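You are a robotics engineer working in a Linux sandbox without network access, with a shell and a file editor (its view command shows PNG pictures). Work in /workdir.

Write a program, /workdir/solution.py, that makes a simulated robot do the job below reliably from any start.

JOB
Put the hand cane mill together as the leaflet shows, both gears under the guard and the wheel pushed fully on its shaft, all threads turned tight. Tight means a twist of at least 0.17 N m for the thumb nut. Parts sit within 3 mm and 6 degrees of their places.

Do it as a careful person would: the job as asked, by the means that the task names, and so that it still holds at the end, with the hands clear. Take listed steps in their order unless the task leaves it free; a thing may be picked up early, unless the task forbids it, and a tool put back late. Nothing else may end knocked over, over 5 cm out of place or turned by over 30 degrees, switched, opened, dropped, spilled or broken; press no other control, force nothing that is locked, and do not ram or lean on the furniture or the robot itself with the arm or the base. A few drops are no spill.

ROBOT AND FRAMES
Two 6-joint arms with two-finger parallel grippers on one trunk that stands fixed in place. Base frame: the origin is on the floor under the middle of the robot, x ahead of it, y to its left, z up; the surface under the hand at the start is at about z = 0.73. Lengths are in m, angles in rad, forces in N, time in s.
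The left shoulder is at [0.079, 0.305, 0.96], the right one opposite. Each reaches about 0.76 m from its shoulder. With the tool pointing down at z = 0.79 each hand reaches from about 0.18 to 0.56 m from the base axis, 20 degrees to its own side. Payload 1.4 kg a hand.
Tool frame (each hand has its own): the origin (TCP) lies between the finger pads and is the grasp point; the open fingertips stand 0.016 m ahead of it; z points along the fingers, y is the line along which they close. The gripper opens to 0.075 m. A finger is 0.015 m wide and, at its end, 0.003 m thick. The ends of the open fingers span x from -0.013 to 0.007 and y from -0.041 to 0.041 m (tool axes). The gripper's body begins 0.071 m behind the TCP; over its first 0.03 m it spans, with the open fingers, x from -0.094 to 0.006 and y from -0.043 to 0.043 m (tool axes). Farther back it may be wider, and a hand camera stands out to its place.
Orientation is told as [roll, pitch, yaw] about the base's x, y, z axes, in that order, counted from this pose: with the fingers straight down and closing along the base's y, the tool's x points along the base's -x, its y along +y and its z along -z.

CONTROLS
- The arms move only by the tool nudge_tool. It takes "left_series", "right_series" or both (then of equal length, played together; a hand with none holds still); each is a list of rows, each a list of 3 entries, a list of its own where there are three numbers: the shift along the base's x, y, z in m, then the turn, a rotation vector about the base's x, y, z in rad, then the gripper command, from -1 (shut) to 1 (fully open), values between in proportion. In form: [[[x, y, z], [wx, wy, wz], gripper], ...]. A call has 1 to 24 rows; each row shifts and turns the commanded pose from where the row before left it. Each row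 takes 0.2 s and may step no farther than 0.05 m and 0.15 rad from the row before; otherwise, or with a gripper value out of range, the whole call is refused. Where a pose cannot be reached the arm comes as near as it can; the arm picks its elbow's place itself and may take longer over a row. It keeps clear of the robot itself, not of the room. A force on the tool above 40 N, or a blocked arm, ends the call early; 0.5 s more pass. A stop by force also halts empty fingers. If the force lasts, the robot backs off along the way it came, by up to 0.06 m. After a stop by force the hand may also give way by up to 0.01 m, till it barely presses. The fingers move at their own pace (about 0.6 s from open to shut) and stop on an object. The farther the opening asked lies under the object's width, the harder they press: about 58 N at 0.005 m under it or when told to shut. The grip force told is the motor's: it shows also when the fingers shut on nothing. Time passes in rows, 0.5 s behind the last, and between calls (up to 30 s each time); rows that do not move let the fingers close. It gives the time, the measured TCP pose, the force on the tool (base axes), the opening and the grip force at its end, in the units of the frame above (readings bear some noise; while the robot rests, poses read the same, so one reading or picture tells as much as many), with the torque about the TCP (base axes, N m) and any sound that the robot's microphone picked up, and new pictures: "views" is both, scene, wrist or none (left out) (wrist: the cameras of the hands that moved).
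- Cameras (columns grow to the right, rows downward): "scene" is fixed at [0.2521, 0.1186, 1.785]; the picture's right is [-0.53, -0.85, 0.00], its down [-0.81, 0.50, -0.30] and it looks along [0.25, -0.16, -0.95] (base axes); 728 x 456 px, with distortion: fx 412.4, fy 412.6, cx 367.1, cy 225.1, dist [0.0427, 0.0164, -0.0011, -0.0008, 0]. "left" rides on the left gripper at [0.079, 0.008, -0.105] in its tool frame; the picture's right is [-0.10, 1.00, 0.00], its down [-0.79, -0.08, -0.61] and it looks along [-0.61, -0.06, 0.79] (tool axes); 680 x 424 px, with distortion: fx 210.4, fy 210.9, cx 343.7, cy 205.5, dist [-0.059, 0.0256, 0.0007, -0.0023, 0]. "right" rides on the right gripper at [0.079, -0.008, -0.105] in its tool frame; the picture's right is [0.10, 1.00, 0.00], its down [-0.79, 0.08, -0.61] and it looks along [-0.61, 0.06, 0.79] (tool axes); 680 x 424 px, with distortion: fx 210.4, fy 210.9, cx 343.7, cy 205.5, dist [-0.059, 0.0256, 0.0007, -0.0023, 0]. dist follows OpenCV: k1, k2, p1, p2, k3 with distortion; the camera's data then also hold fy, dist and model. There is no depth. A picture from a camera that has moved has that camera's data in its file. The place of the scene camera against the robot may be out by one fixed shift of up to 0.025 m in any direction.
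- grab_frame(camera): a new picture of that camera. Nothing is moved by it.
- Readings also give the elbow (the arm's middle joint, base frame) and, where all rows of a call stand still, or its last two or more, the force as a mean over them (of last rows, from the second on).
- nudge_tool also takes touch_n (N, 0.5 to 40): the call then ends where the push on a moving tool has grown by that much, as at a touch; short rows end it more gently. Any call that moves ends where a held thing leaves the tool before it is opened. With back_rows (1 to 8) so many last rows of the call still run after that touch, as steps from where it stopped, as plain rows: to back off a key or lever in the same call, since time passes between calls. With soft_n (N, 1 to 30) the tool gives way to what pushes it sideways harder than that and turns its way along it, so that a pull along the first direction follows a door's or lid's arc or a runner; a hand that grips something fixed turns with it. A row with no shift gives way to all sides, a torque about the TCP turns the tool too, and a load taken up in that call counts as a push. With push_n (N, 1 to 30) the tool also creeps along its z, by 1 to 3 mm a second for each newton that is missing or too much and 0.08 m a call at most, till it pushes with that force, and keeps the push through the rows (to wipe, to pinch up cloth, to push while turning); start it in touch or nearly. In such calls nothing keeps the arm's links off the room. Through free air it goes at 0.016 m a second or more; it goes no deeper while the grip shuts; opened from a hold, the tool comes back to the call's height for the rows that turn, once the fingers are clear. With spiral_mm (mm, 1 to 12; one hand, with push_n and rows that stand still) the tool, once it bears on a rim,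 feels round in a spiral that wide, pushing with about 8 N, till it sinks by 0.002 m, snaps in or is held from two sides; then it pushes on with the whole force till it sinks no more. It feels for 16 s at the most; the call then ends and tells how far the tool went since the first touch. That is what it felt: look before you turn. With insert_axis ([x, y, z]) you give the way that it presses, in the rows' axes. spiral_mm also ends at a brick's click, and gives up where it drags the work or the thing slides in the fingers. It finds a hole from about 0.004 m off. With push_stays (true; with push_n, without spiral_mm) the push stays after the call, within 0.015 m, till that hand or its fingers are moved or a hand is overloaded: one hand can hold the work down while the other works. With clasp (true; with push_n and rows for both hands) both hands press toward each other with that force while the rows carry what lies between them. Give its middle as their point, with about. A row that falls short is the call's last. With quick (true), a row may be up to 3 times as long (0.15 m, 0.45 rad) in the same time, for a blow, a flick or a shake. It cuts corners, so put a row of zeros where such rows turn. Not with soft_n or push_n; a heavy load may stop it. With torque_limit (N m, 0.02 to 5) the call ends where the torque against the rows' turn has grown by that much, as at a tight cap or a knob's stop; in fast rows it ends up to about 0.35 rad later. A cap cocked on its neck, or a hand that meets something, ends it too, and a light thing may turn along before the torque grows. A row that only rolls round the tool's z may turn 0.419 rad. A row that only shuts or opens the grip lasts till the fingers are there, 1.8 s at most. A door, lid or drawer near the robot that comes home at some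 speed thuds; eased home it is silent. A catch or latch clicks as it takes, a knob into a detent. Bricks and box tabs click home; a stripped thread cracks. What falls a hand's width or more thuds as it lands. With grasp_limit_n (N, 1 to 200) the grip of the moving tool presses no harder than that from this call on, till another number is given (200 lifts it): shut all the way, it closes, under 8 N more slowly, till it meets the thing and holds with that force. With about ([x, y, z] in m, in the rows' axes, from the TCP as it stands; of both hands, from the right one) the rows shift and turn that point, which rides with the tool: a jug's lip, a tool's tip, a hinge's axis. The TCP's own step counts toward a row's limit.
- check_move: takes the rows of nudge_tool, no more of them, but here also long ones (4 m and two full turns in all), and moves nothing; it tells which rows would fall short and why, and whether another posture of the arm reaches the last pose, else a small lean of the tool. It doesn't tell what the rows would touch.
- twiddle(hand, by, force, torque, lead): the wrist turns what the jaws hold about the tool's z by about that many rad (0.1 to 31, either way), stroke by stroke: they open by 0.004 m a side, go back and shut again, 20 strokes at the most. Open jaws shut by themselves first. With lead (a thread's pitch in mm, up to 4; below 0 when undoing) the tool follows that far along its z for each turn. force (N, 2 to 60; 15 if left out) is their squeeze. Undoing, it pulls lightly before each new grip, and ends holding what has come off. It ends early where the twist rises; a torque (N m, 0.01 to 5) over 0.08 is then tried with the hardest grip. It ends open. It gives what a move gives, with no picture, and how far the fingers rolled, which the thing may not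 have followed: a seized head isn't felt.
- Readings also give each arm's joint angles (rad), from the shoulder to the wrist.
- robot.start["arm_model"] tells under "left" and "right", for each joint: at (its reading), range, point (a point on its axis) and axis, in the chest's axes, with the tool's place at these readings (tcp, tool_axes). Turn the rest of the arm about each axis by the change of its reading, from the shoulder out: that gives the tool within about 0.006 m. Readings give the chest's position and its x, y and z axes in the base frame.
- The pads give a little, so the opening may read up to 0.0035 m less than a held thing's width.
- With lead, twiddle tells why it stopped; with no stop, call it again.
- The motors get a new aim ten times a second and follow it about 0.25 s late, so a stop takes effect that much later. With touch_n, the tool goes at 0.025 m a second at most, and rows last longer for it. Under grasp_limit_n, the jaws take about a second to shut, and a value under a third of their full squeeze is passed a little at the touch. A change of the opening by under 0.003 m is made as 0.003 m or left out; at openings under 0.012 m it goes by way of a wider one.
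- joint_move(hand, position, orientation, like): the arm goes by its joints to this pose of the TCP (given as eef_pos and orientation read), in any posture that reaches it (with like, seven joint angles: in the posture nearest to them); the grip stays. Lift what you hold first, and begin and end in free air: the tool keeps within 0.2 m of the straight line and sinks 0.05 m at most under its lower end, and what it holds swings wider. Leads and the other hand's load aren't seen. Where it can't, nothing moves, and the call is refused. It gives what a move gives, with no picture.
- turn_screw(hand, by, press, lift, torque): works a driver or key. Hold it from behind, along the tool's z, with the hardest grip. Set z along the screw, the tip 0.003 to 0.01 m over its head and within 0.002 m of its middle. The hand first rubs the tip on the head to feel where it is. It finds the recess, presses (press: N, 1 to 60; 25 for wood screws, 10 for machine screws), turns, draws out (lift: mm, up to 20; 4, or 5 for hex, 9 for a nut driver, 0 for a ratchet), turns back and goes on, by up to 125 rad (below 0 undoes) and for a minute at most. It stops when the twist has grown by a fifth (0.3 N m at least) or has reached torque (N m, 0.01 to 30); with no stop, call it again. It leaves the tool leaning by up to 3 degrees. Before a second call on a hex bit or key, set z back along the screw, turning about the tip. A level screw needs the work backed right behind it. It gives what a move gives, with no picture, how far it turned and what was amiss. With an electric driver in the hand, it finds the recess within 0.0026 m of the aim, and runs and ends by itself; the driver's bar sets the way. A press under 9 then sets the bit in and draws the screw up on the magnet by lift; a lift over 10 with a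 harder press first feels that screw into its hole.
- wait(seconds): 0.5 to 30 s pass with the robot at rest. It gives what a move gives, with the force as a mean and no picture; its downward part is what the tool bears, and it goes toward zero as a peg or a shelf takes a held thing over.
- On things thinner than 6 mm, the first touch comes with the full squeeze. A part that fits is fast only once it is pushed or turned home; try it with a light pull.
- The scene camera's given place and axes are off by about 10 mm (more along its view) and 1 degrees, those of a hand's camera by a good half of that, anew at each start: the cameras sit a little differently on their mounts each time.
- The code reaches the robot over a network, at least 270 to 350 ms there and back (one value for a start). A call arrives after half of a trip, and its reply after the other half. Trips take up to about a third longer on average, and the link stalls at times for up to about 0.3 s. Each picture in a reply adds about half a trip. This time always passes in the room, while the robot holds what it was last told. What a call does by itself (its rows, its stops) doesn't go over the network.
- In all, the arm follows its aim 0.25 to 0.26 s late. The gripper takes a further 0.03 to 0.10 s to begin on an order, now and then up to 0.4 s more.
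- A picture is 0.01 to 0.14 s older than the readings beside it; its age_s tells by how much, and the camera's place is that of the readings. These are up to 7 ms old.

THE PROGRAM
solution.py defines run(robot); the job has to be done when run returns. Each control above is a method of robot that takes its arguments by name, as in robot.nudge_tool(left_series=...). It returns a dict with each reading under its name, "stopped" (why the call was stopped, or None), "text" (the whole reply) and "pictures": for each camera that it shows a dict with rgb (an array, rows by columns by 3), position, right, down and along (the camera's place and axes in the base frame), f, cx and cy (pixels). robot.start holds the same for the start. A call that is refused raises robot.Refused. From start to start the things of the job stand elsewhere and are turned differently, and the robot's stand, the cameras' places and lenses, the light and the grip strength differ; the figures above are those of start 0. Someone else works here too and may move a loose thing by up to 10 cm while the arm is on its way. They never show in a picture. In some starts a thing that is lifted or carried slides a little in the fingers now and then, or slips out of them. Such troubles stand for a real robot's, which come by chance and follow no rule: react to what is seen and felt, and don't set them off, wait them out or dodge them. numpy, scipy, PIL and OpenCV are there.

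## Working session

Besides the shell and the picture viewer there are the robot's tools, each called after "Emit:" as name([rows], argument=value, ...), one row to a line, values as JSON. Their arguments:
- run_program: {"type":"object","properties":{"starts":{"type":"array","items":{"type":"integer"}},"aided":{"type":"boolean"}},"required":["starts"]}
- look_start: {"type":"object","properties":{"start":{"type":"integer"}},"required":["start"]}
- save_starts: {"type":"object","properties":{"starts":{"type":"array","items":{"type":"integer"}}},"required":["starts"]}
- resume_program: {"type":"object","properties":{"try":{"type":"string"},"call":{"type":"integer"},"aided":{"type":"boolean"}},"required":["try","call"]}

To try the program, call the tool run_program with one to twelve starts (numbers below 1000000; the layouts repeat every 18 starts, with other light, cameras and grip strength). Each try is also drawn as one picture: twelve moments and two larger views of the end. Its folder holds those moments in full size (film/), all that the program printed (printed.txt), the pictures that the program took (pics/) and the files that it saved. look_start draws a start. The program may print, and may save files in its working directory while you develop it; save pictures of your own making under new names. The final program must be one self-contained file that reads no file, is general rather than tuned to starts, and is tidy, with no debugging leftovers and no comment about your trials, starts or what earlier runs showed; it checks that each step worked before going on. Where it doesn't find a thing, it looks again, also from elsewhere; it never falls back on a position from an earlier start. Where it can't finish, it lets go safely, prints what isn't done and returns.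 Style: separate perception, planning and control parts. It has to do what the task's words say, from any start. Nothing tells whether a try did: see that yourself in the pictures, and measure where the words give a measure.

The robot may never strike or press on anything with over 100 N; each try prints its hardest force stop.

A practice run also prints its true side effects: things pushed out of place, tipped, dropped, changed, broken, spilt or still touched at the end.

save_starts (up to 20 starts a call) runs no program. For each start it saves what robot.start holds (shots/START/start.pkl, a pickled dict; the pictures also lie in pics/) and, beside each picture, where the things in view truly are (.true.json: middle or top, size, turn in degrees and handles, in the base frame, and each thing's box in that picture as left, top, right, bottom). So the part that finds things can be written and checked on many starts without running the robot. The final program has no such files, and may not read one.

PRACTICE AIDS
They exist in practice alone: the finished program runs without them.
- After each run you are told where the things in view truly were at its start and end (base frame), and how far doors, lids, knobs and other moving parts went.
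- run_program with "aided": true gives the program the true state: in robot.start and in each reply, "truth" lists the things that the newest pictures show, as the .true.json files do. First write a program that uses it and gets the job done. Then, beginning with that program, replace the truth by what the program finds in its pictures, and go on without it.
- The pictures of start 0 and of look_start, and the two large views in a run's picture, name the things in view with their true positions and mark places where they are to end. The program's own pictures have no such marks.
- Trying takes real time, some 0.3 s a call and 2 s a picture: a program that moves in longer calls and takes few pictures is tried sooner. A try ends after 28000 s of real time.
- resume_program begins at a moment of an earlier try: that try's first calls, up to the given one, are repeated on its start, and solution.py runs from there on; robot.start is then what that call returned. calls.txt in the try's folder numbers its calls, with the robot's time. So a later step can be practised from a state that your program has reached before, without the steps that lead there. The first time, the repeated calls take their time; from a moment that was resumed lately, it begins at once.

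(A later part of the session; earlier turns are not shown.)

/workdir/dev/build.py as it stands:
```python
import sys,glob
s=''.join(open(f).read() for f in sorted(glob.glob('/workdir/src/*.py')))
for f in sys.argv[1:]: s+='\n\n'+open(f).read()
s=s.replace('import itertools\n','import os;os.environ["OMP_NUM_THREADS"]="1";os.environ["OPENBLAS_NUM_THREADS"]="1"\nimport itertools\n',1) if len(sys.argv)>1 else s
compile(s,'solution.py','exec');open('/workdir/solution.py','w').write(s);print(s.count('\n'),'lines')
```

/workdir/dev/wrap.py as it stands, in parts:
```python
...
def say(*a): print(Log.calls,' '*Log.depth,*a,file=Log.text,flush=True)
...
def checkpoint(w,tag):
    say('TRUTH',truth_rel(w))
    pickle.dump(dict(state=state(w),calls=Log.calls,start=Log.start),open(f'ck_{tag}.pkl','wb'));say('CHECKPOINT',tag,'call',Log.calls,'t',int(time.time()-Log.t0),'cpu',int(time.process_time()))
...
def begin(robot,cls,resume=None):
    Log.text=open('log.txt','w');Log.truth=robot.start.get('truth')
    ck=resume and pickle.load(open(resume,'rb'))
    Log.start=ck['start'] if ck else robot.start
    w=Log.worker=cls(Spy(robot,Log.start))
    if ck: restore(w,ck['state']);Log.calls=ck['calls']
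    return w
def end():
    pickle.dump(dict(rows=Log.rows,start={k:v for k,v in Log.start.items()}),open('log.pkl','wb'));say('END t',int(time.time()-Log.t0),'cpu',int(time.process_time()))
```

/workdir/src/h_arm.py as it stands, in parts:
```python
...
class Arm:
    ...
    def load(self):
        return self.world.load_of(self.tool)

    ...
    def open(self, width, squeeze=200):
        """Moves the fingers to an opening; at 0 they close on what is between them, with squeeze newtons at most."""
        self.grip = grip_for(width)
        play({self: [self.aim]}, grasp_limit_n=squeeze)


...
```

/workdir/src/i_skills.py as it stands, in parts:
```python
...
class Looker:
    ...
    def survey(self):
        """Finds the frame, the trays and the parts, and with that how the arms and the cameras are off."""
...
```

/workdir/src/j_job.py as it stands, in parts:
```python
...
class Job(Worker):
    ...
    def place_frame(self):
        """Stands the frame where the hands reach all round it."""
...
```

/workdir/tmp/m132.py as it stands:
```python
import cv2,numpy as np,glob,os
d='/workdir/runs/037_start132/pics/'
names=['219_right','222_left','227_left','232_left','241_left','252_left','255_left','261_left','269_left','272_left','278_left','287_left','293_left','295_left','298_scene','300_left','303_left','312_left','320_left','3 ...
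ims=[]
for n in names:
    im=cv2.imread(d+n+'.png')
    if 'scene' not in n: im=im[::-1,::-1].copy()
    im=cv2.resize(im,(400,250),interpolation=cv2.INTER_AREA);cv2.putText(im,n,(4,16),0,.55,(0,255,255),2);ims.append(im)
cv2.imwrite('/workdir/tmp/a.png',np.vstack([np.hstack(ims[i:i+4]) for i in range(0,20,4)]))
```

View /workdir/tmp/a.png

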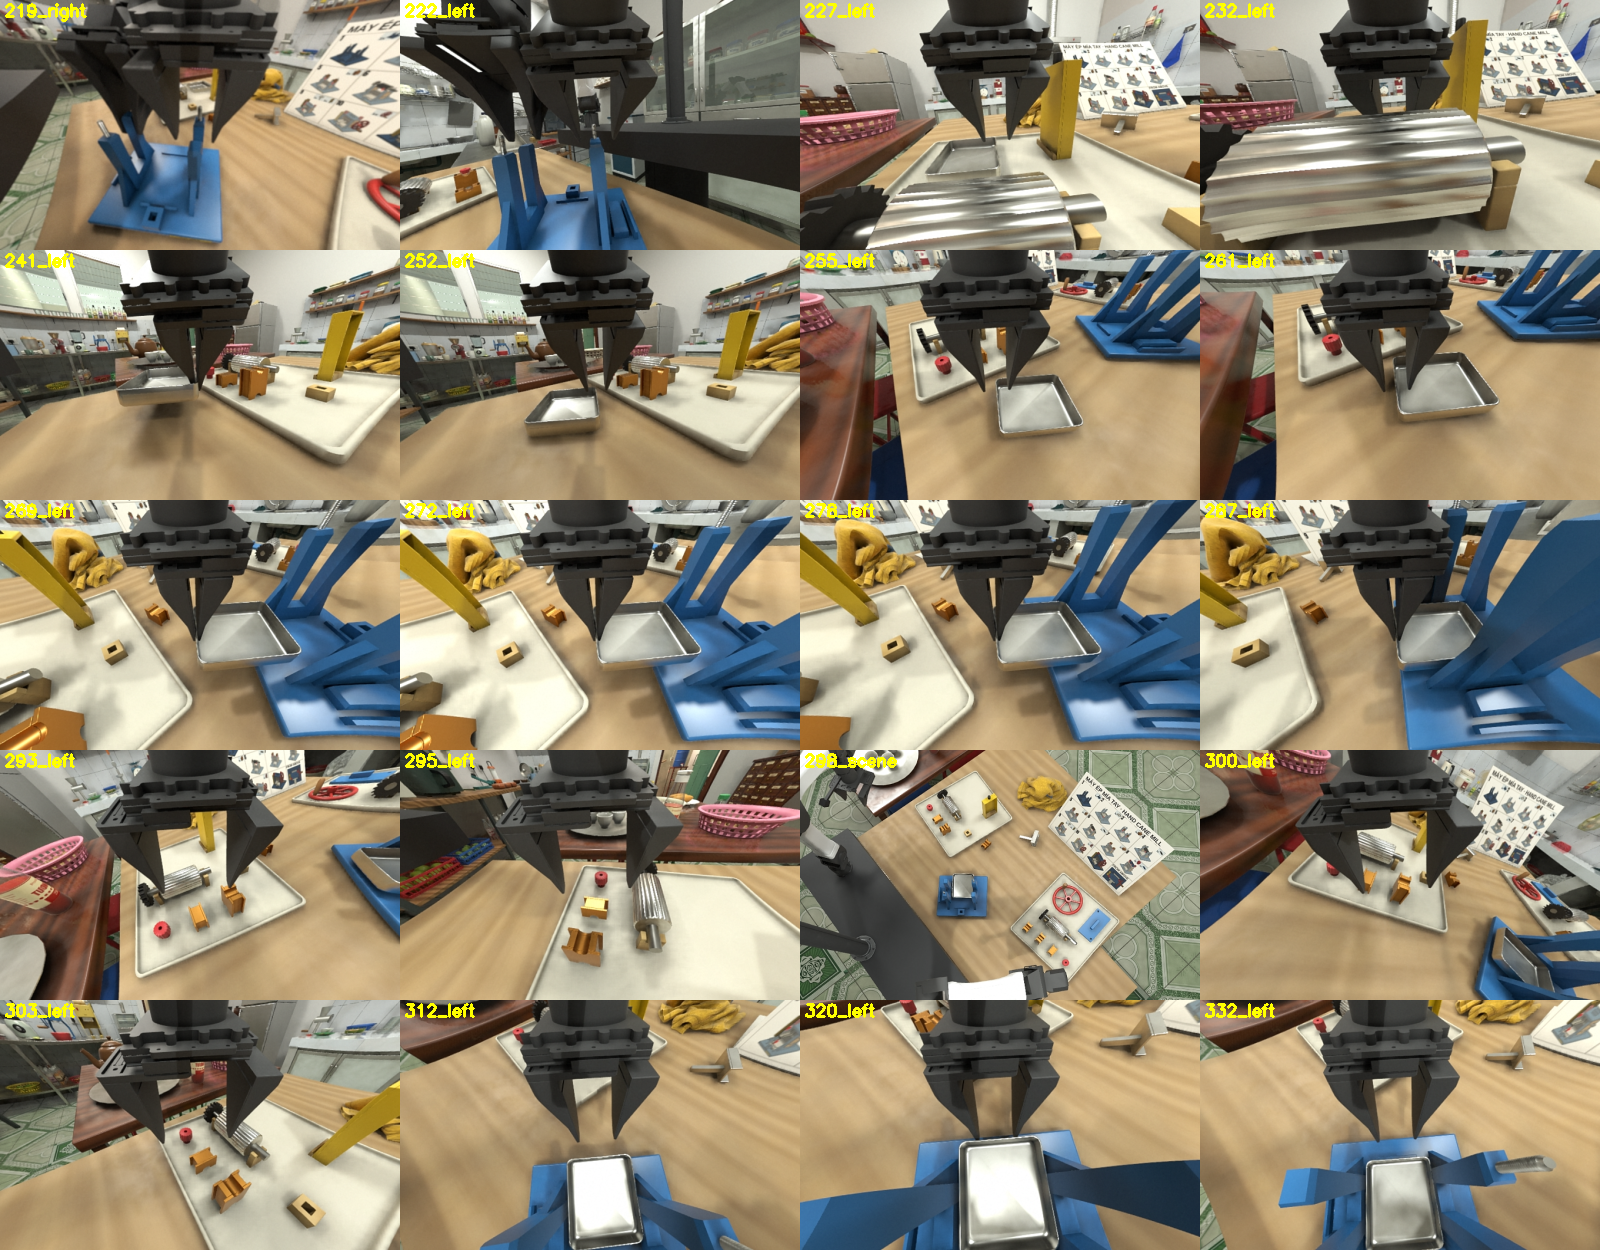

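```bash
cd /workdir; sed -i "s/^names=.*/names=['045_left','052_left','057_left','062_left','070_left','075_right','082_right','091_right','099_left','106_left','124_left','127_right','133_left','140_left','160_left','165_left','174_left','188_left','196_right','201_right']/" tmp/m132.py; python tmp/m132.py; sed -n 40,215p runs/037_start132/calls.txt | awk '{printf "%s:%d%s ",$1,$2,($4=="grab_frame"?"G":"")}'; echo; python - <<'EOF'
import json,glob
for n in ['070_left','075_right','082_right','091_right','099_left','106_left','124_left','127_right','133_left','140_left','160_left','165_left','174_left','188_left','196_right','201_right']:
    d=json.load(open(f'/workdir/runs/037_start132/pics/{n}.json'));print(n,[round(x,3) for x in d['position']],[round(x,2) for x in d['along']])
EOF
```

```text
40:128G 41:132 42:132G 43:137 44:137G 45:141 46:142G 47:147 48:147G 49:154 50:154G 51:158 52:158G 53:165 54:171 55:173 56:174G 57:186 58:189 59:191 60:196 61:197G 62:199 63:201 64:203 65:205 66:207 67:207G 68:210 69:210G 70:213 71:215 72:216 73:217 74:224 75:228 76:228G 77:231 78:233 79:235 80:235G 81:238 82:238G 83:241 84:243 85:245 86:246 87:248 88:249 89:250 90:252 91:255 92:258 93:260 94:263 95:265 96:266 97:268 98:269G 99:271 100:273 101:274G 102:282 103:287 104:288 105:294 106:294G 107:297 108:299 109:301 110:301G 111:304 112:304G 113:307 114:309 115:311 116:312 117:313 118:319 119:320 120:321 121:323 122:325 123:337 124:349 125:351 126:353 127:358 128:359 129:360G 130:362 131:364 132:365G 133:367 134:368G 135:370 136:372 137:373 138:379 139:380 140:382 141:384 142:385G 143:394 144:400 145:401 146:402 147:408 148:409 149:409G 150:412 151:414 152:416 153:416G 154:419 155:419G 156:422 157:424 158:425 159:427 160:432 161:434 162:434G 163:437 164:439 165:439G 166:442 167:442G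 168:445 169:447 170:449 171:450 172:452 173:453 174:454 175:457 176:460 177:462 178:465 179:467 180:469 181:470 182:472 183:473G 184:475 185:477 186:478G 187:484 188:486 189:491 190:492 191:493G 192:495 193:495G 194:498 195:498G 196:500 197:502 198:504 199:505 200:508 201:510 202:510G 203:516 204:516G 205:519 206:521 207:523 208:524 209:525 210:527 211:528 212:529 213:532 214:532G 215:534 
070_left [0.53, 0.079, 0.911] [0.75, 0.31, -0.58]
075_right [0.682, -0.164, 0.889] [-0.0, 0.8, -0.6]
082_right [0.538, -0.268, 0.92] [-0.33, 0.93, -0.18]
091_right [0.538, -0.264, 0.873] [-0.34, 0.93, -0.17]
099_left [0.346, -0.041, 0.922] [0.94, 0.18, -0.29]
106_left [0.346, -0.043, 0.876] [0.94, 0.17, -0.29]
124_left [0.329, 0.122, 0.894] [0.61, -0.74, -0.28]
127_right [0.271, -0.192, 0.918] [0.61, 0.78, -0.17]
133_left [0.278, 0.033, 0.901] [0.62, -0.76, -0.2]
140_left [0.279, 0.031, 0.854] [0.63, -0.75, -0.19]
160_left [0.277, 0.033, 0.901] [0.63, -0.75, -0.2]
165_left [0.278, 0.031, 0.855] [0.63, -0.75, -0.2]
174_left [0.278, 0.03, 0.895] [0.63, -0.75, -0.18]
188_left [0.279, 0.031, 0.855] [0.63, -0.75, -0.19]
196_right [0.536, -0.101, 0.981] [-0.61, 0.46, -0.64]
201_right [0.534, -0.1, 0.939] [-0.61, 0.47, -0.64]
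```

View /workdir/tmp/a.png

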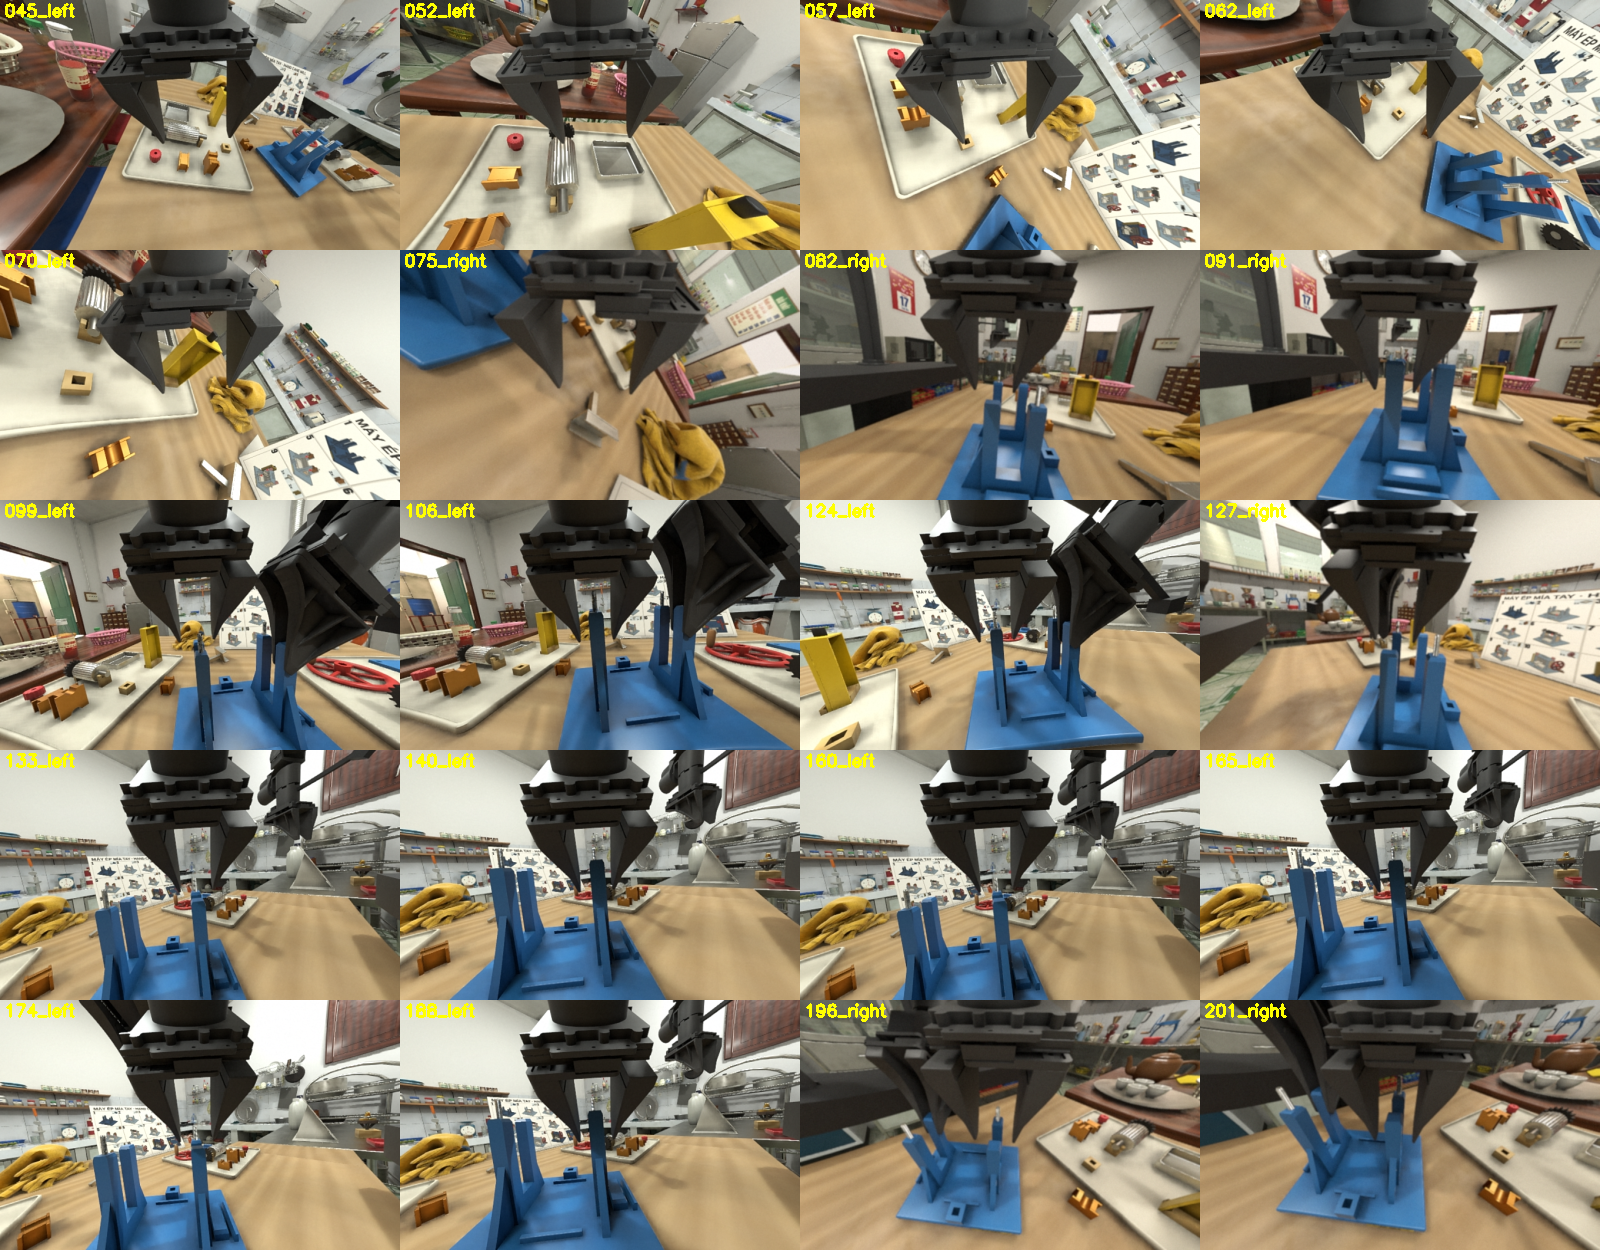

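```bash
cd /workdir; cat > dev/frameonly.py <<'EOF'
def run(robot):
    w=begin(robot,Job,None)
    try: w.survey();checkpoint(w,'survey');w.place_frame();checkpoint(w,0)
    except Exception as e: say(traceback.format_exc());print('failed',repr(e))
    finally: end()
EOF
python dev/build.py dev/wrap.py dev/frameonly.py; grep -n "def carrying_legs" -A34 src/g_planner.py; grep -n "def arm_gap" -B2 -A22 src/g_planner.py; grep -n "def free_space" -A22 src/g_planner.py; grep -h "out of reach" runs/03[0-6]_*/log.txt | cut -c1-250 | head
```

```text
3224 lines
549:def carrying_legs(arms, space, path):
550-    """A grasp on a post for each arm, in the order of taking hold, that carry the frame far along the path."""
551-    grasps = Grasps.of(FRAME)
552-    usable = np.flatnonzero((grasps.poses[:, 2, 2] < -0.3)
553-                            & (space_around(FRAME.shape).hand_gap(grasps.poses, grasps.widths + 0.014) > 4 * MM))
554-    poses, widths = grasps.poses[usable], grasps.widths[usable] + 0.02
555-    strains = []
556-    for arm in arms:
557-        q, raised = (arm.chain.solve(shifted(path[:, None] @ poses, height * Z)) for height in (0, 0.035))
558-        strain = np.maximum(arm.chain.strain(q), arm.chain.strain(raised))
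559-        strain[1:][~(abs(np.diff(q, axis=0)).max(-1) < 0.5)] = np.inf
560-        strains.append(np.maximum.accumulate(strain))
561-    counts = np.minimum((strains[0] < 1.3).sum(0)[:, None], (strains[1] < 1.3).sum(0))
562-    done = np.r_[0, np.cumsum([norm(step_between(A, B) * (1, 1, 0, 0, 0, 0.15)) for A, B in zip(path, path[1:])])]
563-    left, right = np.indices(counts.shape)
564-    middles = (poses[left, :2, 3] + poses[right, :2, 3]) / 2
565-    costs = (20 * norm(middles) + strains[0][counts - 1, left] + strains[1][counts - 1, right]
566-             + 2 * (poses[left, 2, 2] + poses[right, 2, 2]) + 0.15 * RANDOM.random(counts.shape))
567-    costs[abs(middles[..., 0]) > 0.02] = np.inf
568-    unfinished = np.r_[[np.inf] * 4, 30 * (done[-1] - done[3:-1]) + 2, 0]
569-    hopes, apart, best = costs + unfinished[counts], {}, (np.inf, None)
570-    for i, j in zip(*np.unravel_index(np.argsort(hopes, axis=None), hopes.shape)):
571-        if hopes[i, j] >= best[0] - 1:
572-            break
573-        if i not in apart:
574-            hand = Space(hand_solids(poses[i], widths[i], FINGER_HULLS) + [(CAMERA_STALK, poses[i])], floor=-1)
575-            apart[i] = np.isfinite(hopes[i])
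576-            apart[i][apart[i]] = hand.hand_gap(poses[apart[i]], widths[apart[i]], False) > 0.016
577-        count = _clear_together(arms, space, path[:counts[i, j]], poses[[i, j]], widths[[i, j]]) if apart[i][j] else 0
578-        if costs[i, j] + unfinished[count] < best[0]:
579-            first, last = (_headroom(arms, T @ poses[[i, j]], widths[[i, j]]) for T in path[[0, count - 1]])
580-            if min(first.max(), last.max()) > 0.01:
581-                goal = Goal(path[:count])
582-                legs = [Leg(arm, poses[g], grasps.widths[usable[g]], goal) for arm, g in zip(arms, (i, j))]
583-                best = costs[i, j] + unfinished[count], legs[::-1] if first[0] > first[1] + 2 * MM else legs
61-        return gap
62-
63:    def arm_gap(self, chain, q):
64-        links = chain.links(q)
65-        return self.gap(np.concatenate([apply(links[k], ARM_LINKS[k].skin(28)) for k in (1, 2)], axis=1))
66-
67-    def whole_gap(self, chain, q, opening):
68-        return min(self.hand_gap(chain.tool(q[None]), opening, False)[0], self.arm_gap(chain, q[None])[0])
69-
70-
71-def space_around(shape, T=SAME):
72-    """The space around one thing, with nothing else in it."""
73-    return Space([(shape, T)], floor=-np.inf)
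74-
75-
76-def free_space(world, tool=None, skip=()):
77-    """The space among the things that no hand holds; for a given tool, also around the other arm and its load."""
78-    solids = [(body.kind.shape, body.pose) for body in world.known()
79-              if body not in skip and not (body.held and tool in (None, body.parent))]
80-    solids += [solid for other in world.tools.values() if tool not in (None, other) for solid in other.solids()]
81-    return Space(solids + [(TRUNK, SAME), (MAST, SAME)], world.back_edge() + 0.035)
82-
83-
84-def beside_parked(space, arms):
85-    """For each arm, the space that is left to it while the other is parked."""
76:def free_space(world, tool=None, skip=()):
77-    """The space among the things that no hand holds; for a given tool, also around the other arm and its load."""
78-    solids = [(body.kind.shape, body.pose) for body in world.known()
79-              if body not in skip and not (body.held and tool in (None, body.parent))]
80-    solids += [solid for other in world.tools.values() if tool not in (None, other) for solid in other.solids()]
81-    return Space(solids + [(TRUNK, SAME), (MAST, SAME)], world.back_edge() + 0.035)
82-
83-
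84-def beside_parked(space, arms):
85-    """For each arm, the space that is left to it while the other is parked."""
86-    return [space.plus(solid for other in arms if other is not arm for solid in other.tool.solids(other.tool.home))
87-            for arm in arms]
88-
89-
90-class Ground:
91-    """The bare table top between the trays' outer edges, as a map of distances from what stands on it."""
92-    CELL = 2 * MM
93-    CORNER = np.array([0.1, -0.9])
94-
95-    def __init__(self, space, trays):
96-        edges = np.vstack([apply(tray.pose, tray.kind.shape.vertices) for tray in trays])[:, 1]
97-        (x0, y0), (x1, y1) = self._cells(np.array([[NEAR_EDGE, edges.min() + 0.02], [space.back, edges.max() - 0.02]]))
98-        bare = np.zeros((900, 450), np.uint8)
331    !! nudge_tool None ['left hand out of reach, approached as far as the arm can: row 1 (row 1: joint 4 at its end (1 is at the shoulder); short by 0.004 m and 0.0 rad)'] 
331    TROUBLE get_free a move ended early (out of reach)
1046    !! nudge_tool None ['left hand out of reach, approached as far as the arm can: row 1 (row 1: joint 4 at its end (1 is at the shoulder); short by 0.005 m and 0.0 rad)'] 
1046    TROUBLE get_free a move ended early (out of reach)
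765     !! nudge_tool None ['left hand out of reach, approached as far as the arm can: row 6 (row 6: joint 4 at its end (1 is at the shoulder); short by 0.005 m and 0.017 rad)'] 
765     !! nudge_tool None ['left hand out of reach, approached as far as the arm can: row 6 (row 6: joint 4 at its end (1 is at the shoulder); short by 0.005 m and 0.017 rad)'] 
1362      !! nudge_tool None ['left hand out of reach, approached as far as the arm can: row 4 (row 4: joint 4 at its end (1 is at the shoulder); short by 0.004 m and 0.035 rad)'] 
1362      TROUBLE close_on a move ended early (out of reach)
1362     TROUBLE pick a move ended early (out of reach)
1362    TROUBLE fetch a move ended early (out of reach)
```

Emit:
run_program(starts=[132,150], aided=true)

```text
start 132: the program ran to its end; ended at 252 s after 105 calls; force stops 0; side effects: none; picture: runs/038_start132/film.png
truly, at the start (base frame, m): cane mill frame middle [0.502, -0.082, 0.809], turned 107.0 degrees; juice pan middle [0.672, 0.314, 0.746], turned -96.0 degrees; half bearing middle [0.566, 0.072, 0.742], turned -82.0 degrees; double bearing middle [0.471, 0.233, 0.759], turned -96.0 degrees; half bearing middle [0.477, 0.297, 0.748], turned -96.0 degrees; half bearing middle [0.465, -0.311, 0.748], turned -84.0 degrees; double bearing middle [0.472, -0.375, 0.759], turned -84.0 degrees; half bearing middle [0.479, -0.44, 0.748], turned -84.0 degrees; short roller middle [0.557, 0.306, 0.767], turned 174.0 degrees; long roller middle [0.553, -0.394, 0.767], turned -174.0 degrees; gear guard middle [0.674, 0.177, 0.808], turned -96.0 degrees; mill top plate middle [0.677, -0.474, 0.747], turned 6.0 degrees; hand wheel middle [0.666, -0.331, 0.765], turned 66.0 degrees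; feed chute middle [0.729, -0.019, 0.743], turned -60.0 degrees; thumb nut middle [0.483, 0.362, 0.749], turned -96.0 degrees; thumb nut middle [0.486, -0.505, 0.749], turned -84.0 degrees
truly, at the end (base frame, m): cane mill frame middle [0.347, -0.044, 0.809], turned -41.0 degrees; juice pan middle [0.672, 0.314, 0.746], turned -96.0 degrees; half bearing middle [0.566, 0.072, 0.742], turned -82.0 degrees; half bearing middle [0.465, -0.311, 0.748], turned -84.0 degrees; double bearing middle [0.472, -0.375, 0.759], turned -84.0 degrees; half bearing middle [0.479, -0.44, 0.748], turned -84.0 degrees; short roller middle [0.557, 0.306, 0.767], turned 174.0 degrees; long roller middle [0.553, -0.394, 0.767], turned -174.0 degrees; gear guard middle [0.674, 0.177, 0.808], turned -96.0 degrees; mill top plate middle [0.677, -0.474, 0.747], turned 6.0 degrees; hand wheel middle [0.666, -0.331, 0.765], turned 66.0 degrees; feed chute middle [0.729, -0.019, 0.743], turned -60.0 degrees; thumb nut middle [0.483, 0.362, 0.749], turned -96.0 degrees; thumb nut middle [0.486, -0.505, 0.749], turned -84.0 degrees; first mill tray middle [0.586, 0.257, 0.749], turned -96.0 degrees; second mill tray middle [0.588, -0.398, 0.749], turned -84.0 degrees

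start 150: the program ran to its end; ended at 309 s after 127 calls; force stops 0; side effects: none; picture: runs/038_start150/film.png
truly, at the start (base frame, m): cane mill frame middle [0.502, -0.082, 0.809], turned 107.0 degrees; juice pan middle [0.672, 0.314, 0.746], turned -96.0 degrees; half bearing middle [0.566, 0.072, 0.742], turned -82.0 degrees; double bearing middle [0.471, 0.233, 0.759], turned -96.0 degrees; half bearing middle [0.477, 0.297, 0.748], turned -96.0 degrees; half bearing middle [0.465, -0.311, 0.748], turned -84.0 degrees; double bearing middle [0.472, -0.375, 0.759], turned -84.0 degrees; half bearing middle [0.479, -0.44, 0.748], turned -84.0 degrees; short roller middle [0.557, 0.306, 0.767], turned 174.0 degrees; long roller middle [0.553, -0.394, 0.767], turned -174.0 degrees; gear guard middle [0.674, 0.177, 0.808], turned -96.0 degrees; mill top plate middle [0.677, -0.474, 0.747], turned 6.0 degrees; hand wheel middle [0.666, -0.331, 0.765], turned 66.0 degrees; feed chute middle [0.729, -0.019, 0.743], turned -60.0 degrees; thumb nut middle [0.483, 0.362, 0.749], turned -96.0 degrees; thumb nut middle [0.486, -0.505, 0.749], turned -84.0 degrees
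truly, at the end (base frame, m): cane mill frame middle [0.346, -0.045, 0.809], turned -41.0 degrees; juice pan middle [0.672, 0.314, 0.746], turned -96.0 degrees; half bearing middle [0.566, 0.072, 0.742], turned -82.0 degrees; double bearing middle [0.471, 0.233, 0.759], turned -96.0 degrees; half bearing middle [0.477, 0.297, 0.748], turned -96.0 degrees; half bearing middle [0.465, -0.311, 0.748], turned -84.0 degrees; double bearing middle [0.472, -0.375, 0.759], turned -84.0 degrees; half bearing middle [0.479, -0.44, 0.748], turned -84.0 degrees; short roller middle [0.557, 0.306, 0.767], turned 174.0 degrees; long roller middle [0.553, -0.394, 0.767], turned -174.0 degrees; gear guard middle [0.674, 0.177, 0.808], turned -96.0 degrees; mill top plate middle [0.677, -0.474, 0.747], turned 6.0 degrees; hand wheel middle [0.666, -0.331, 0.765], turned 66.0 degrees; feed chute middle [0.729, -0.019, 0.743], turned -60.0 degrees; thumb nut middle [0.483, 0.362, 0.749], turned -96.0 degrees; thumb nut middle [0.486, -0.505, 0.749], turned -84.0 degrees
```

```bash
cd /workdir; cat > solution.py <<'EOF'
def run(robot):
    s = robot.start
    print([l for l in s['text'].split('\n') if 'reach' in l or 'stop' in l or 'longer' in l or 'posture' in l])
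    for k in ('left_eef_pos', 'right_eef_pos', 'left_joint angles', 'right_joint angles', 'left_elbow', 'right_elbow'):
        print(k, s[k])
EOF
```

```text
(no output)
```

Emit:
resume_program(try="037_start132", call=124, aided=true)

```text
start 132: the program ran to its end; ended at 350 s after 0 calls; force stops 0; side effects: none; picture: runs/039_start132/film.png
truly, at the start (base frame, m): cane mill frame middle [0.502, -0.082, 0.809], turned 107.0 degrees; juice pan middle [0.672, 0.314, 0.746], turned -96.0 degrees; half bearing middle [0.566, 0.072, 0.742], turned -82.0 degrees; double bearing middle [0.471, 0.233, 0.759], turned -96.0 degrees; half bearing middle [0.477, 0.297, 0.748], turned -96.0 degrees; half bearing middle [0.465, -0.311, 0.748], turned -84.0 degrees; double bearing middle [0.472, -0.375, 0.759], turned -84.0 degrees; half bearing middle [0.479, -0.44, 0.748], turned -84.0 degrees; short roller middle [0.557, 0.306, 0.767], turned 174.0 degrees; long roller middle [0.553, -0.394, 0.767], turned -174.0 degrees; gear guard middle [0.674, 0.177, 0.808], turned -96.0 degrees; mill top plate middle [0.677, -0.474, 0.747], turned 6.0 degrees; hand wheel middle [0.666, -0.331, 0.765], turned 66.0 degrees; feed chute middle [0.729, -0.019, 0.743], turned -60.0 degrees; thumb nut middle [0.483, 0.362, 0.749], turned -96.0 degrees; thumb nut middle [0.486, -0.505, 0.749], turned -84.0 degrees
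truly, at the end (base frame, m): cane mill frame middle [0.402, -0.064, 0.809], turned 48.0 degrees; juice pan middle [0.672, 0.314, 0.746], turned -96.0 degrees; half bearing middle [0.566, 0.072, 0.742], turned -82.0 degrees; double bearing middle [0.471, 0.233, 0.759], turned -96.0 degrees; half bearing middle [0.477, 0.297, 0.748], turned -96.0 degrees; half bearing middle [0.465, -0.311, 0.748], turned -84.0 degrees; double bearing middle [0.472, -0.375, 0.759], turned -84.0 degrees; half bearing middle [0.479, -0.44, 0.748], turned -84.0 degrees; short roller middle [0.557, 0.306, 0.767], turned 174.0 degrees; long roller middle [0.553, -0.394, 0.767], turned -174.0 degrees; gear guard middle [0.674, 0.177, 0.808], turned -96.0 degrees; mill top plate middle [0.677, -0.474, 0.747], turned 6.0 degrees; hand wheel middle [0.666, -0.331, 0.765], turned 66.0 degrees; feed chute middle [0.729, -0.019, 0.743], turned -60.0 degrees; thumb nut middle [0.483, 0.362, 0.749], turned -96.0 degrees; thumb nut middle [0.486, -0.505, 0.749], turned -84.0 degrees
[]
left_eef_pos [0.3588, 0.3653, 0.9375]
right_eef_pos [0.2753, -0.4299, 0.9685]
left_joint angles [-0.188, 0.154, 0.0, 1.813, 1.009, 1.59, -0.108]
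right_joint angles [-0.548, 0.096, 0.0, 1.772, 1.279, 1.564, 0.009]
left_elbow [0.1191, 0.3109, 1.221]
right_elbow [0.0991, -0.3241, 1.2229]
```

Emit:
resume_program(try="037_start132", call=143, aided=true)

```text
start 132: the program ran to its end; ended at 395 s after 0 calls; force stops 0; side effects: none; picture: runs/040_start132/film.png
truly, at the start (base frame, m): cane mill frame middle [0.502, -0.082, 0.809], turned 107.0 degrees; juice pan middle [0.672, 0.314, 0.746], turned -96.0 degrees; half bearing middle [0.566, 0.072, 0.742], turned -82.0 degrees; double bearing middle [0.471, 0.233, 0.759], turned -96.0 degrees; half bearing middle [0.477, 0.297, 0.748], turned -96.0 degrees; half bearing middle [0.465, -0.311, 0.748], turned -84.0 degrees; double bearing middle [0.472, -0.375, 0.759], turned -84.0 degrees; half bearing middle [0.479, -0.44, 0.748], turned -84.0 degrees; short roller middle [0.557, 0.306, 0.767], turned 174.0 degrees; long roller middle [0.553, -0.394, 0.767], turned -174.0 degrees; gear guard middle [0.674, 0.177, 0.808], turned -96.0 degrees; mill top plate middle [0.677, -0.474, 0.747], turned 6.0 degrees; hand wheel middle [0.666, -0.331, 0.765], turned 66.0 degrees; feed chute middle [0.729, -0.019, 0.743], turned -60.0 degrees; thumb nut middle [0.483, 0.362, 0.749], turned -96.0 degrees; thumb nut middle [0.486, -0.505, 0.749], turned -84.0 degrees
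truly, at the end (base frame, m): cane mill frame middle [0.402, -0.064, 0.809], turned 48.0 degrees; juice pan middle [0.672, 0.314, 0.746], turned -96.0 degrees; half bearing middle [0.566, 0.072, 0.742], turned -82.0 degrees; double bearing middle [0.471, 0.233, 0.759], turned -96.0 degrees; half bearing middle [0.477, 0.297, 0.748], turned -96.0 degrees; half bearing middle [0.465, -0.311, 0.748], turned -84.0 degrees; double bearing middle [0.472, -0.375, 0.759], turned -84.0 degrees; half bearing middle [0.479, -0.44, 0.748], turned -84.0 degrees; short roller middle [0.557, 0.306, 0.767], turned 174.0 degrees; long roller middle [0.553, -0.394, 0.767], turned -174.0 degrees; gear guard middle [0.674, 0.177, 0.808], turned -96.0 degrees; mill top plate middle [0.677, -0.474, 0.747], turned 6.0 degrees; hand wheel middle [0.666, -0.331, 0.765], turned 66.0 degrees; feed chute middle [0.729, -0.019, 0.743], turned -60.0 degrees; thumb nut middle [0.483, 0.362, 0.749], turned -96.0 degrees; thumb nut middle [0.486, -0.505, 0.749], turned -84.0 degrees
[]
left_eef_pos [0.2516, 0.4171, 0.9725]
right_eef_pos [0.4609, -0.0942, 0.9709]
left_joint angles [-0.576, 0.084, 0.0, 1.792, 1.372, 1.51, -0.089]
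right_joint angles [0.489, 0.644, 0.0, 0.99, 1.428, 1.354, -1.67]
left_elbow [0.0951, 0.3229, 1.223]
right_elbow [0.2181, -0.2161, 1.1709]
```

Emit:
resume_program(try="037_start132", call=138, aided=true)

```text
start 132: the program ran to its end; ended at 379 s after 0 calls; force stops 0; side effects: cm frame is still touched; picture: runs/041_start132/film.png
truly, at the start (base frame, m): cane mill frame middle [0.502, -0.082, 0.809], turned 107.0 degrees; juice pan middle [0.672, 0.314, 0.746], turned -96.0 degrees; half bearing middle [0.566, 0.072, 0.742], turned -82.0 degrees; double bearing middle [0.471, 0.233, 0.759], turned -96.0 degrees; half bearing middle [0.477, 0.297, 0.748], turned -96.0 degrees; half bearing middle [0.465, -0.311, 0.748], turned -84.0 degrees; double bearing middle [0.472, -0.375, 0.759], turned -84.0 degrees; half bearing middle [0.479, -0.44, 0.748], turned -84.0 degrees; short roller middle [0.557, 0.306, 0.767], turned 174.0 degrees; long roller middle [0.553, -0.394, 0.767], turned -174.0 degrees; gear guard middle [0.674, 0.177, 0.808], turned -96.0 degrees; mill top plate middle [0.677, -0.474, 0.747], turned 6.0 degrees; hand wheel middle [0.666, -0.331, 0.765], turned 66.0 degrees; feed chute middle [0.729, -0.019, 0.743], turned -60.0 degrees; thumb nut middle [0.483, 0.362, 0.749], turned -96.0 degrees; thumb nut middle [0.486, -0.505, 0.749], turned -84.0 degrees
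truly, at the end (base frame, m): cane mill frame middle [0.402, -0.064, 0.809], turned 48.0 degrees; juice pan middle [0.672, 0.314, 0.746], turned -96.0 degrees; half bearing middle [0.566, 0.072, 0.742], turned -82.0 degrees; double bearing middle [0.471, 0.233, 0.759], turned -96.0 degrees; half bearing middle [0.477, 0.297, 0.748], turned -96.0 degrees; half bearing middle [0.465, -0.311, 0.748], turned -84.0 degrees; double bearing middle [0.472, -0.375, 0.759], turned -84.0 degrees; half bearing middle [0.479, -0.44, 0.748], turned -84.0 degrees; short roller middle [0.557, 0.306, 0.767], turned 174.0 degrees; long roller middle [0.553, -0.394, 0.767], turned -174.0 degrees; gear guard middle [0.674, 0.177, 0.808], turned -96.0 degrees; mill top plate middle [0.677, -0.474, 0.747], turned 6.0 degrees; hand wheel middle [0.666, -0.331, 0.765], turned 66.0 degrees; feed chute middle [0.729, -0.019, 0.743], turned -60.0 degrees; thumb nut middle [0.483, 0.362, 0.749], turned -96.0 degrees; thumb nut middle [0.486, -0.505, 0.749], turned -84.0 degrees
['right hand out of reach, approached as far as the arm can: row 23 (row 23: the arm would meet the other arm; short by 0.003 m and 0.017 rad)']
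left_eef_pos [0.3612, -0.0695, 0.8272]
right_eef_pos [0.4607, -0.095, 0.9705]
left_joint angles [0.913, 0.517, 0.0, 1.95, -0.051, 1.656, 0.051]
right_joint angles [0.489, 0.642, 0.0, 0.993, 1.428, 1.356, -1.67]
left_elbow [0.1521, 0.1809, 1.19]
right_elbow [0.2171, -0.2161, 1.1709]
```

```bash
cd /workdir; cp old/solution_037.py solution.py; sed -n 575,612p src/g_planner.py; grep -n "def _clear_together" -A14 src/g_planner.py | head -5; grep -n "class Grasps" -B14 -A12 src/g_planner.py; cat tmp/carry.py
```

```text
            apart[i] = np.isfinite(hopes[i])
            apart[i][apart[i]] = hand.hand_gap(poses[apart[i]], widths[apart[i]], False) > 0.016
        count = _clear_together(arms, space, path[:counts[i, j]], poses[[i, j]], widths[[i, j]]) if apart[i][j] else 0
        if costs[i, j] + unfinished[count] < best[0]:
            first, last = (_headroom(arms, T @ poses[[i, j]], widths[[i, j]]) for T in path[[0, count - 1]])
            if min(first.max(), last.max()) > 0.01:
                goal = Goal(path[:count])
                legs = [Leg(arm, poses[g], grasps.widths[usable[g]], goal) for arm, g in zip(arms, (i, j))]
                best = costs[i, j] + unfinished[count], legs[::-1] if first[0] > first[1] + 2 * MM else legs
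    return best[1]


def _headroom(arms, tools, openings):
    """For each arm, its clearance on the way down to its place while the other is already in place."""
    gaps = []
    for arm, T, opening, other, place in zip(arms, tools, openings, arms[::-1], tools[::-1]):
        room, way = Space(other.tool.solids(other.chain.solve(place), opening)), line(T, 0.1 * Z)
        gaps.append(np.nanmin([room.hand_gap(way, opening, False), room.arm_gap(arm.chain, arm.chain.solve(way))]))
    return np.array(gaps)


def _clear_together(arms, space, way, grasps, openings):
    """For how many poses of the way the arms keep clear of the room and, truly and by their readings, of each other."""
    count = 0
    for k in np.linspace(0, len(way) - 1, len(way) // 6 + 2).astype(int):
        true = [arm.chain.solve(way[k] @ grasp) for arm, grasp in zip(arms, grasps)]
        read = [arm.tool.reading_for(q) for arm, q in zip(arms, true)]
        for postures, margin in ((read, 0.018), (true, 0.013)):
            for this, other in ((0, 1), (1, 0)):
                room = Space(arms[other].tool.solids(postures[other], openings[other]))
                if room.whole_gap(arms[this].chain, postures[this], openings[this]) < margin:
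                    return count
        if min(space.whole_gap(arm.chain, q, opening) for arm, q, opening in zip(arms, true, openings)) < 0.015:
            return count
        count = k + 1
    return count


596:def _clear_together(arms, space, way, grasps, openings):
597-    """For how many poses of the way the arms keep clear of the room and, truly and by their readings, of each other."""
598-    count = 0
599-    for k in np.linspace(0, len(way) - 1, len(way) // 6 + 2).astype(int):
600-        true = [arm.chain.solve(way[k] @ grasp) for arm, grasp in zip(arms, grasps)]
225-        batch = batch[space.hand_gap(tools[batch % len(tools)], FULL_OPENING, False) > 20 * MM]
226-        for a, k in zip(*np.unravel_index(batch, costs.shape)):
227-            solids = [(shape, shifted(T, -eyes[k])) for shape, T in space.solids]
228-            if (space.arm_gap(arms[a].chain, postures[a][k:k + 1])[0] > 20 * MM
229-                    and first_hits(solids, rays[k:k + 1])[0][0] > norm(point - eyes[k]) - 0.03):
230-                yield arms[a], tools[k]
231-
232-
233-# ======================================================================================
234-# Planning: grasps and regrasps
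235-# ======================================================================================
236-SITE_X, SITE_YAW = 0.345, -41 * DEG
237-
238-
239:class Grasps:
240-    """All the ways in which the hand can hold one kind of thing: tool poses in its frame, with widths and costs.
241-
242-    They are sorted into families: grasps that are the same but for a symmetry of the thing.
243-    """
244-    known = {}
245-
246-    @classmethod
247-    def of(cls, kind):
248-        if kind not in cls.known:
249-            cls.known[kind] = cls(kind)
250-        return cls.known[kind]
251-
exec(open('/workdir/dev/rev.py').read())
np.set_printoptions(precision=1,suppress=True,linewidth=200)
def put(a,q): a.tool.follow(a.tool.reading_for(q),.037)
for run in sys.argv[1:]:
  R=Rev(run)
  lines=[l.split() for l in open(R.dir+'/log.txt') if ' carry_frame' in l and 'TROUBLE' not in l and '->' not in l]
  res=[]
  for l in lines[:2]:
   for rep in range(2):
    R.at(int(l[0]));W=R.W;arms=R.w.arms;frame=W.frame
    for a in arms: put(a,a.tool.home)
    space=free_space(W,skip=[frame]);floor=Ground(space,W.trays);site=work_site(floor,arms,frame.pose)
    t=time.time();path=frame_path(floor,frame.pose,site);legs=carrying_legs(arms,space,path);t=time.time()-t
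    if legs is None: res.append('NOLEGS');continue
    ok=[]
    for leg in legs:
        arm=leg.arm;T=frame.pose@leg.grasp;sp=free_space(W,arm.tool);op,out=way_out(arm.chain,sp,T,[.037,.030,.023])
        p=find_path(arm.chain,sp,arm.tool.posture,arm.chain.solve(shifted(T,out)),op,np.zeros((0,3)));ok.append(p and len(p))
        put(arm,arm.chain.solve(T))
    res.append('%s%d%s %.0fs'%(legs[0].arm.side[0],len(legs[0].goal.way),ok,t))
  print(run,' | '.join(res),flush=True)
```

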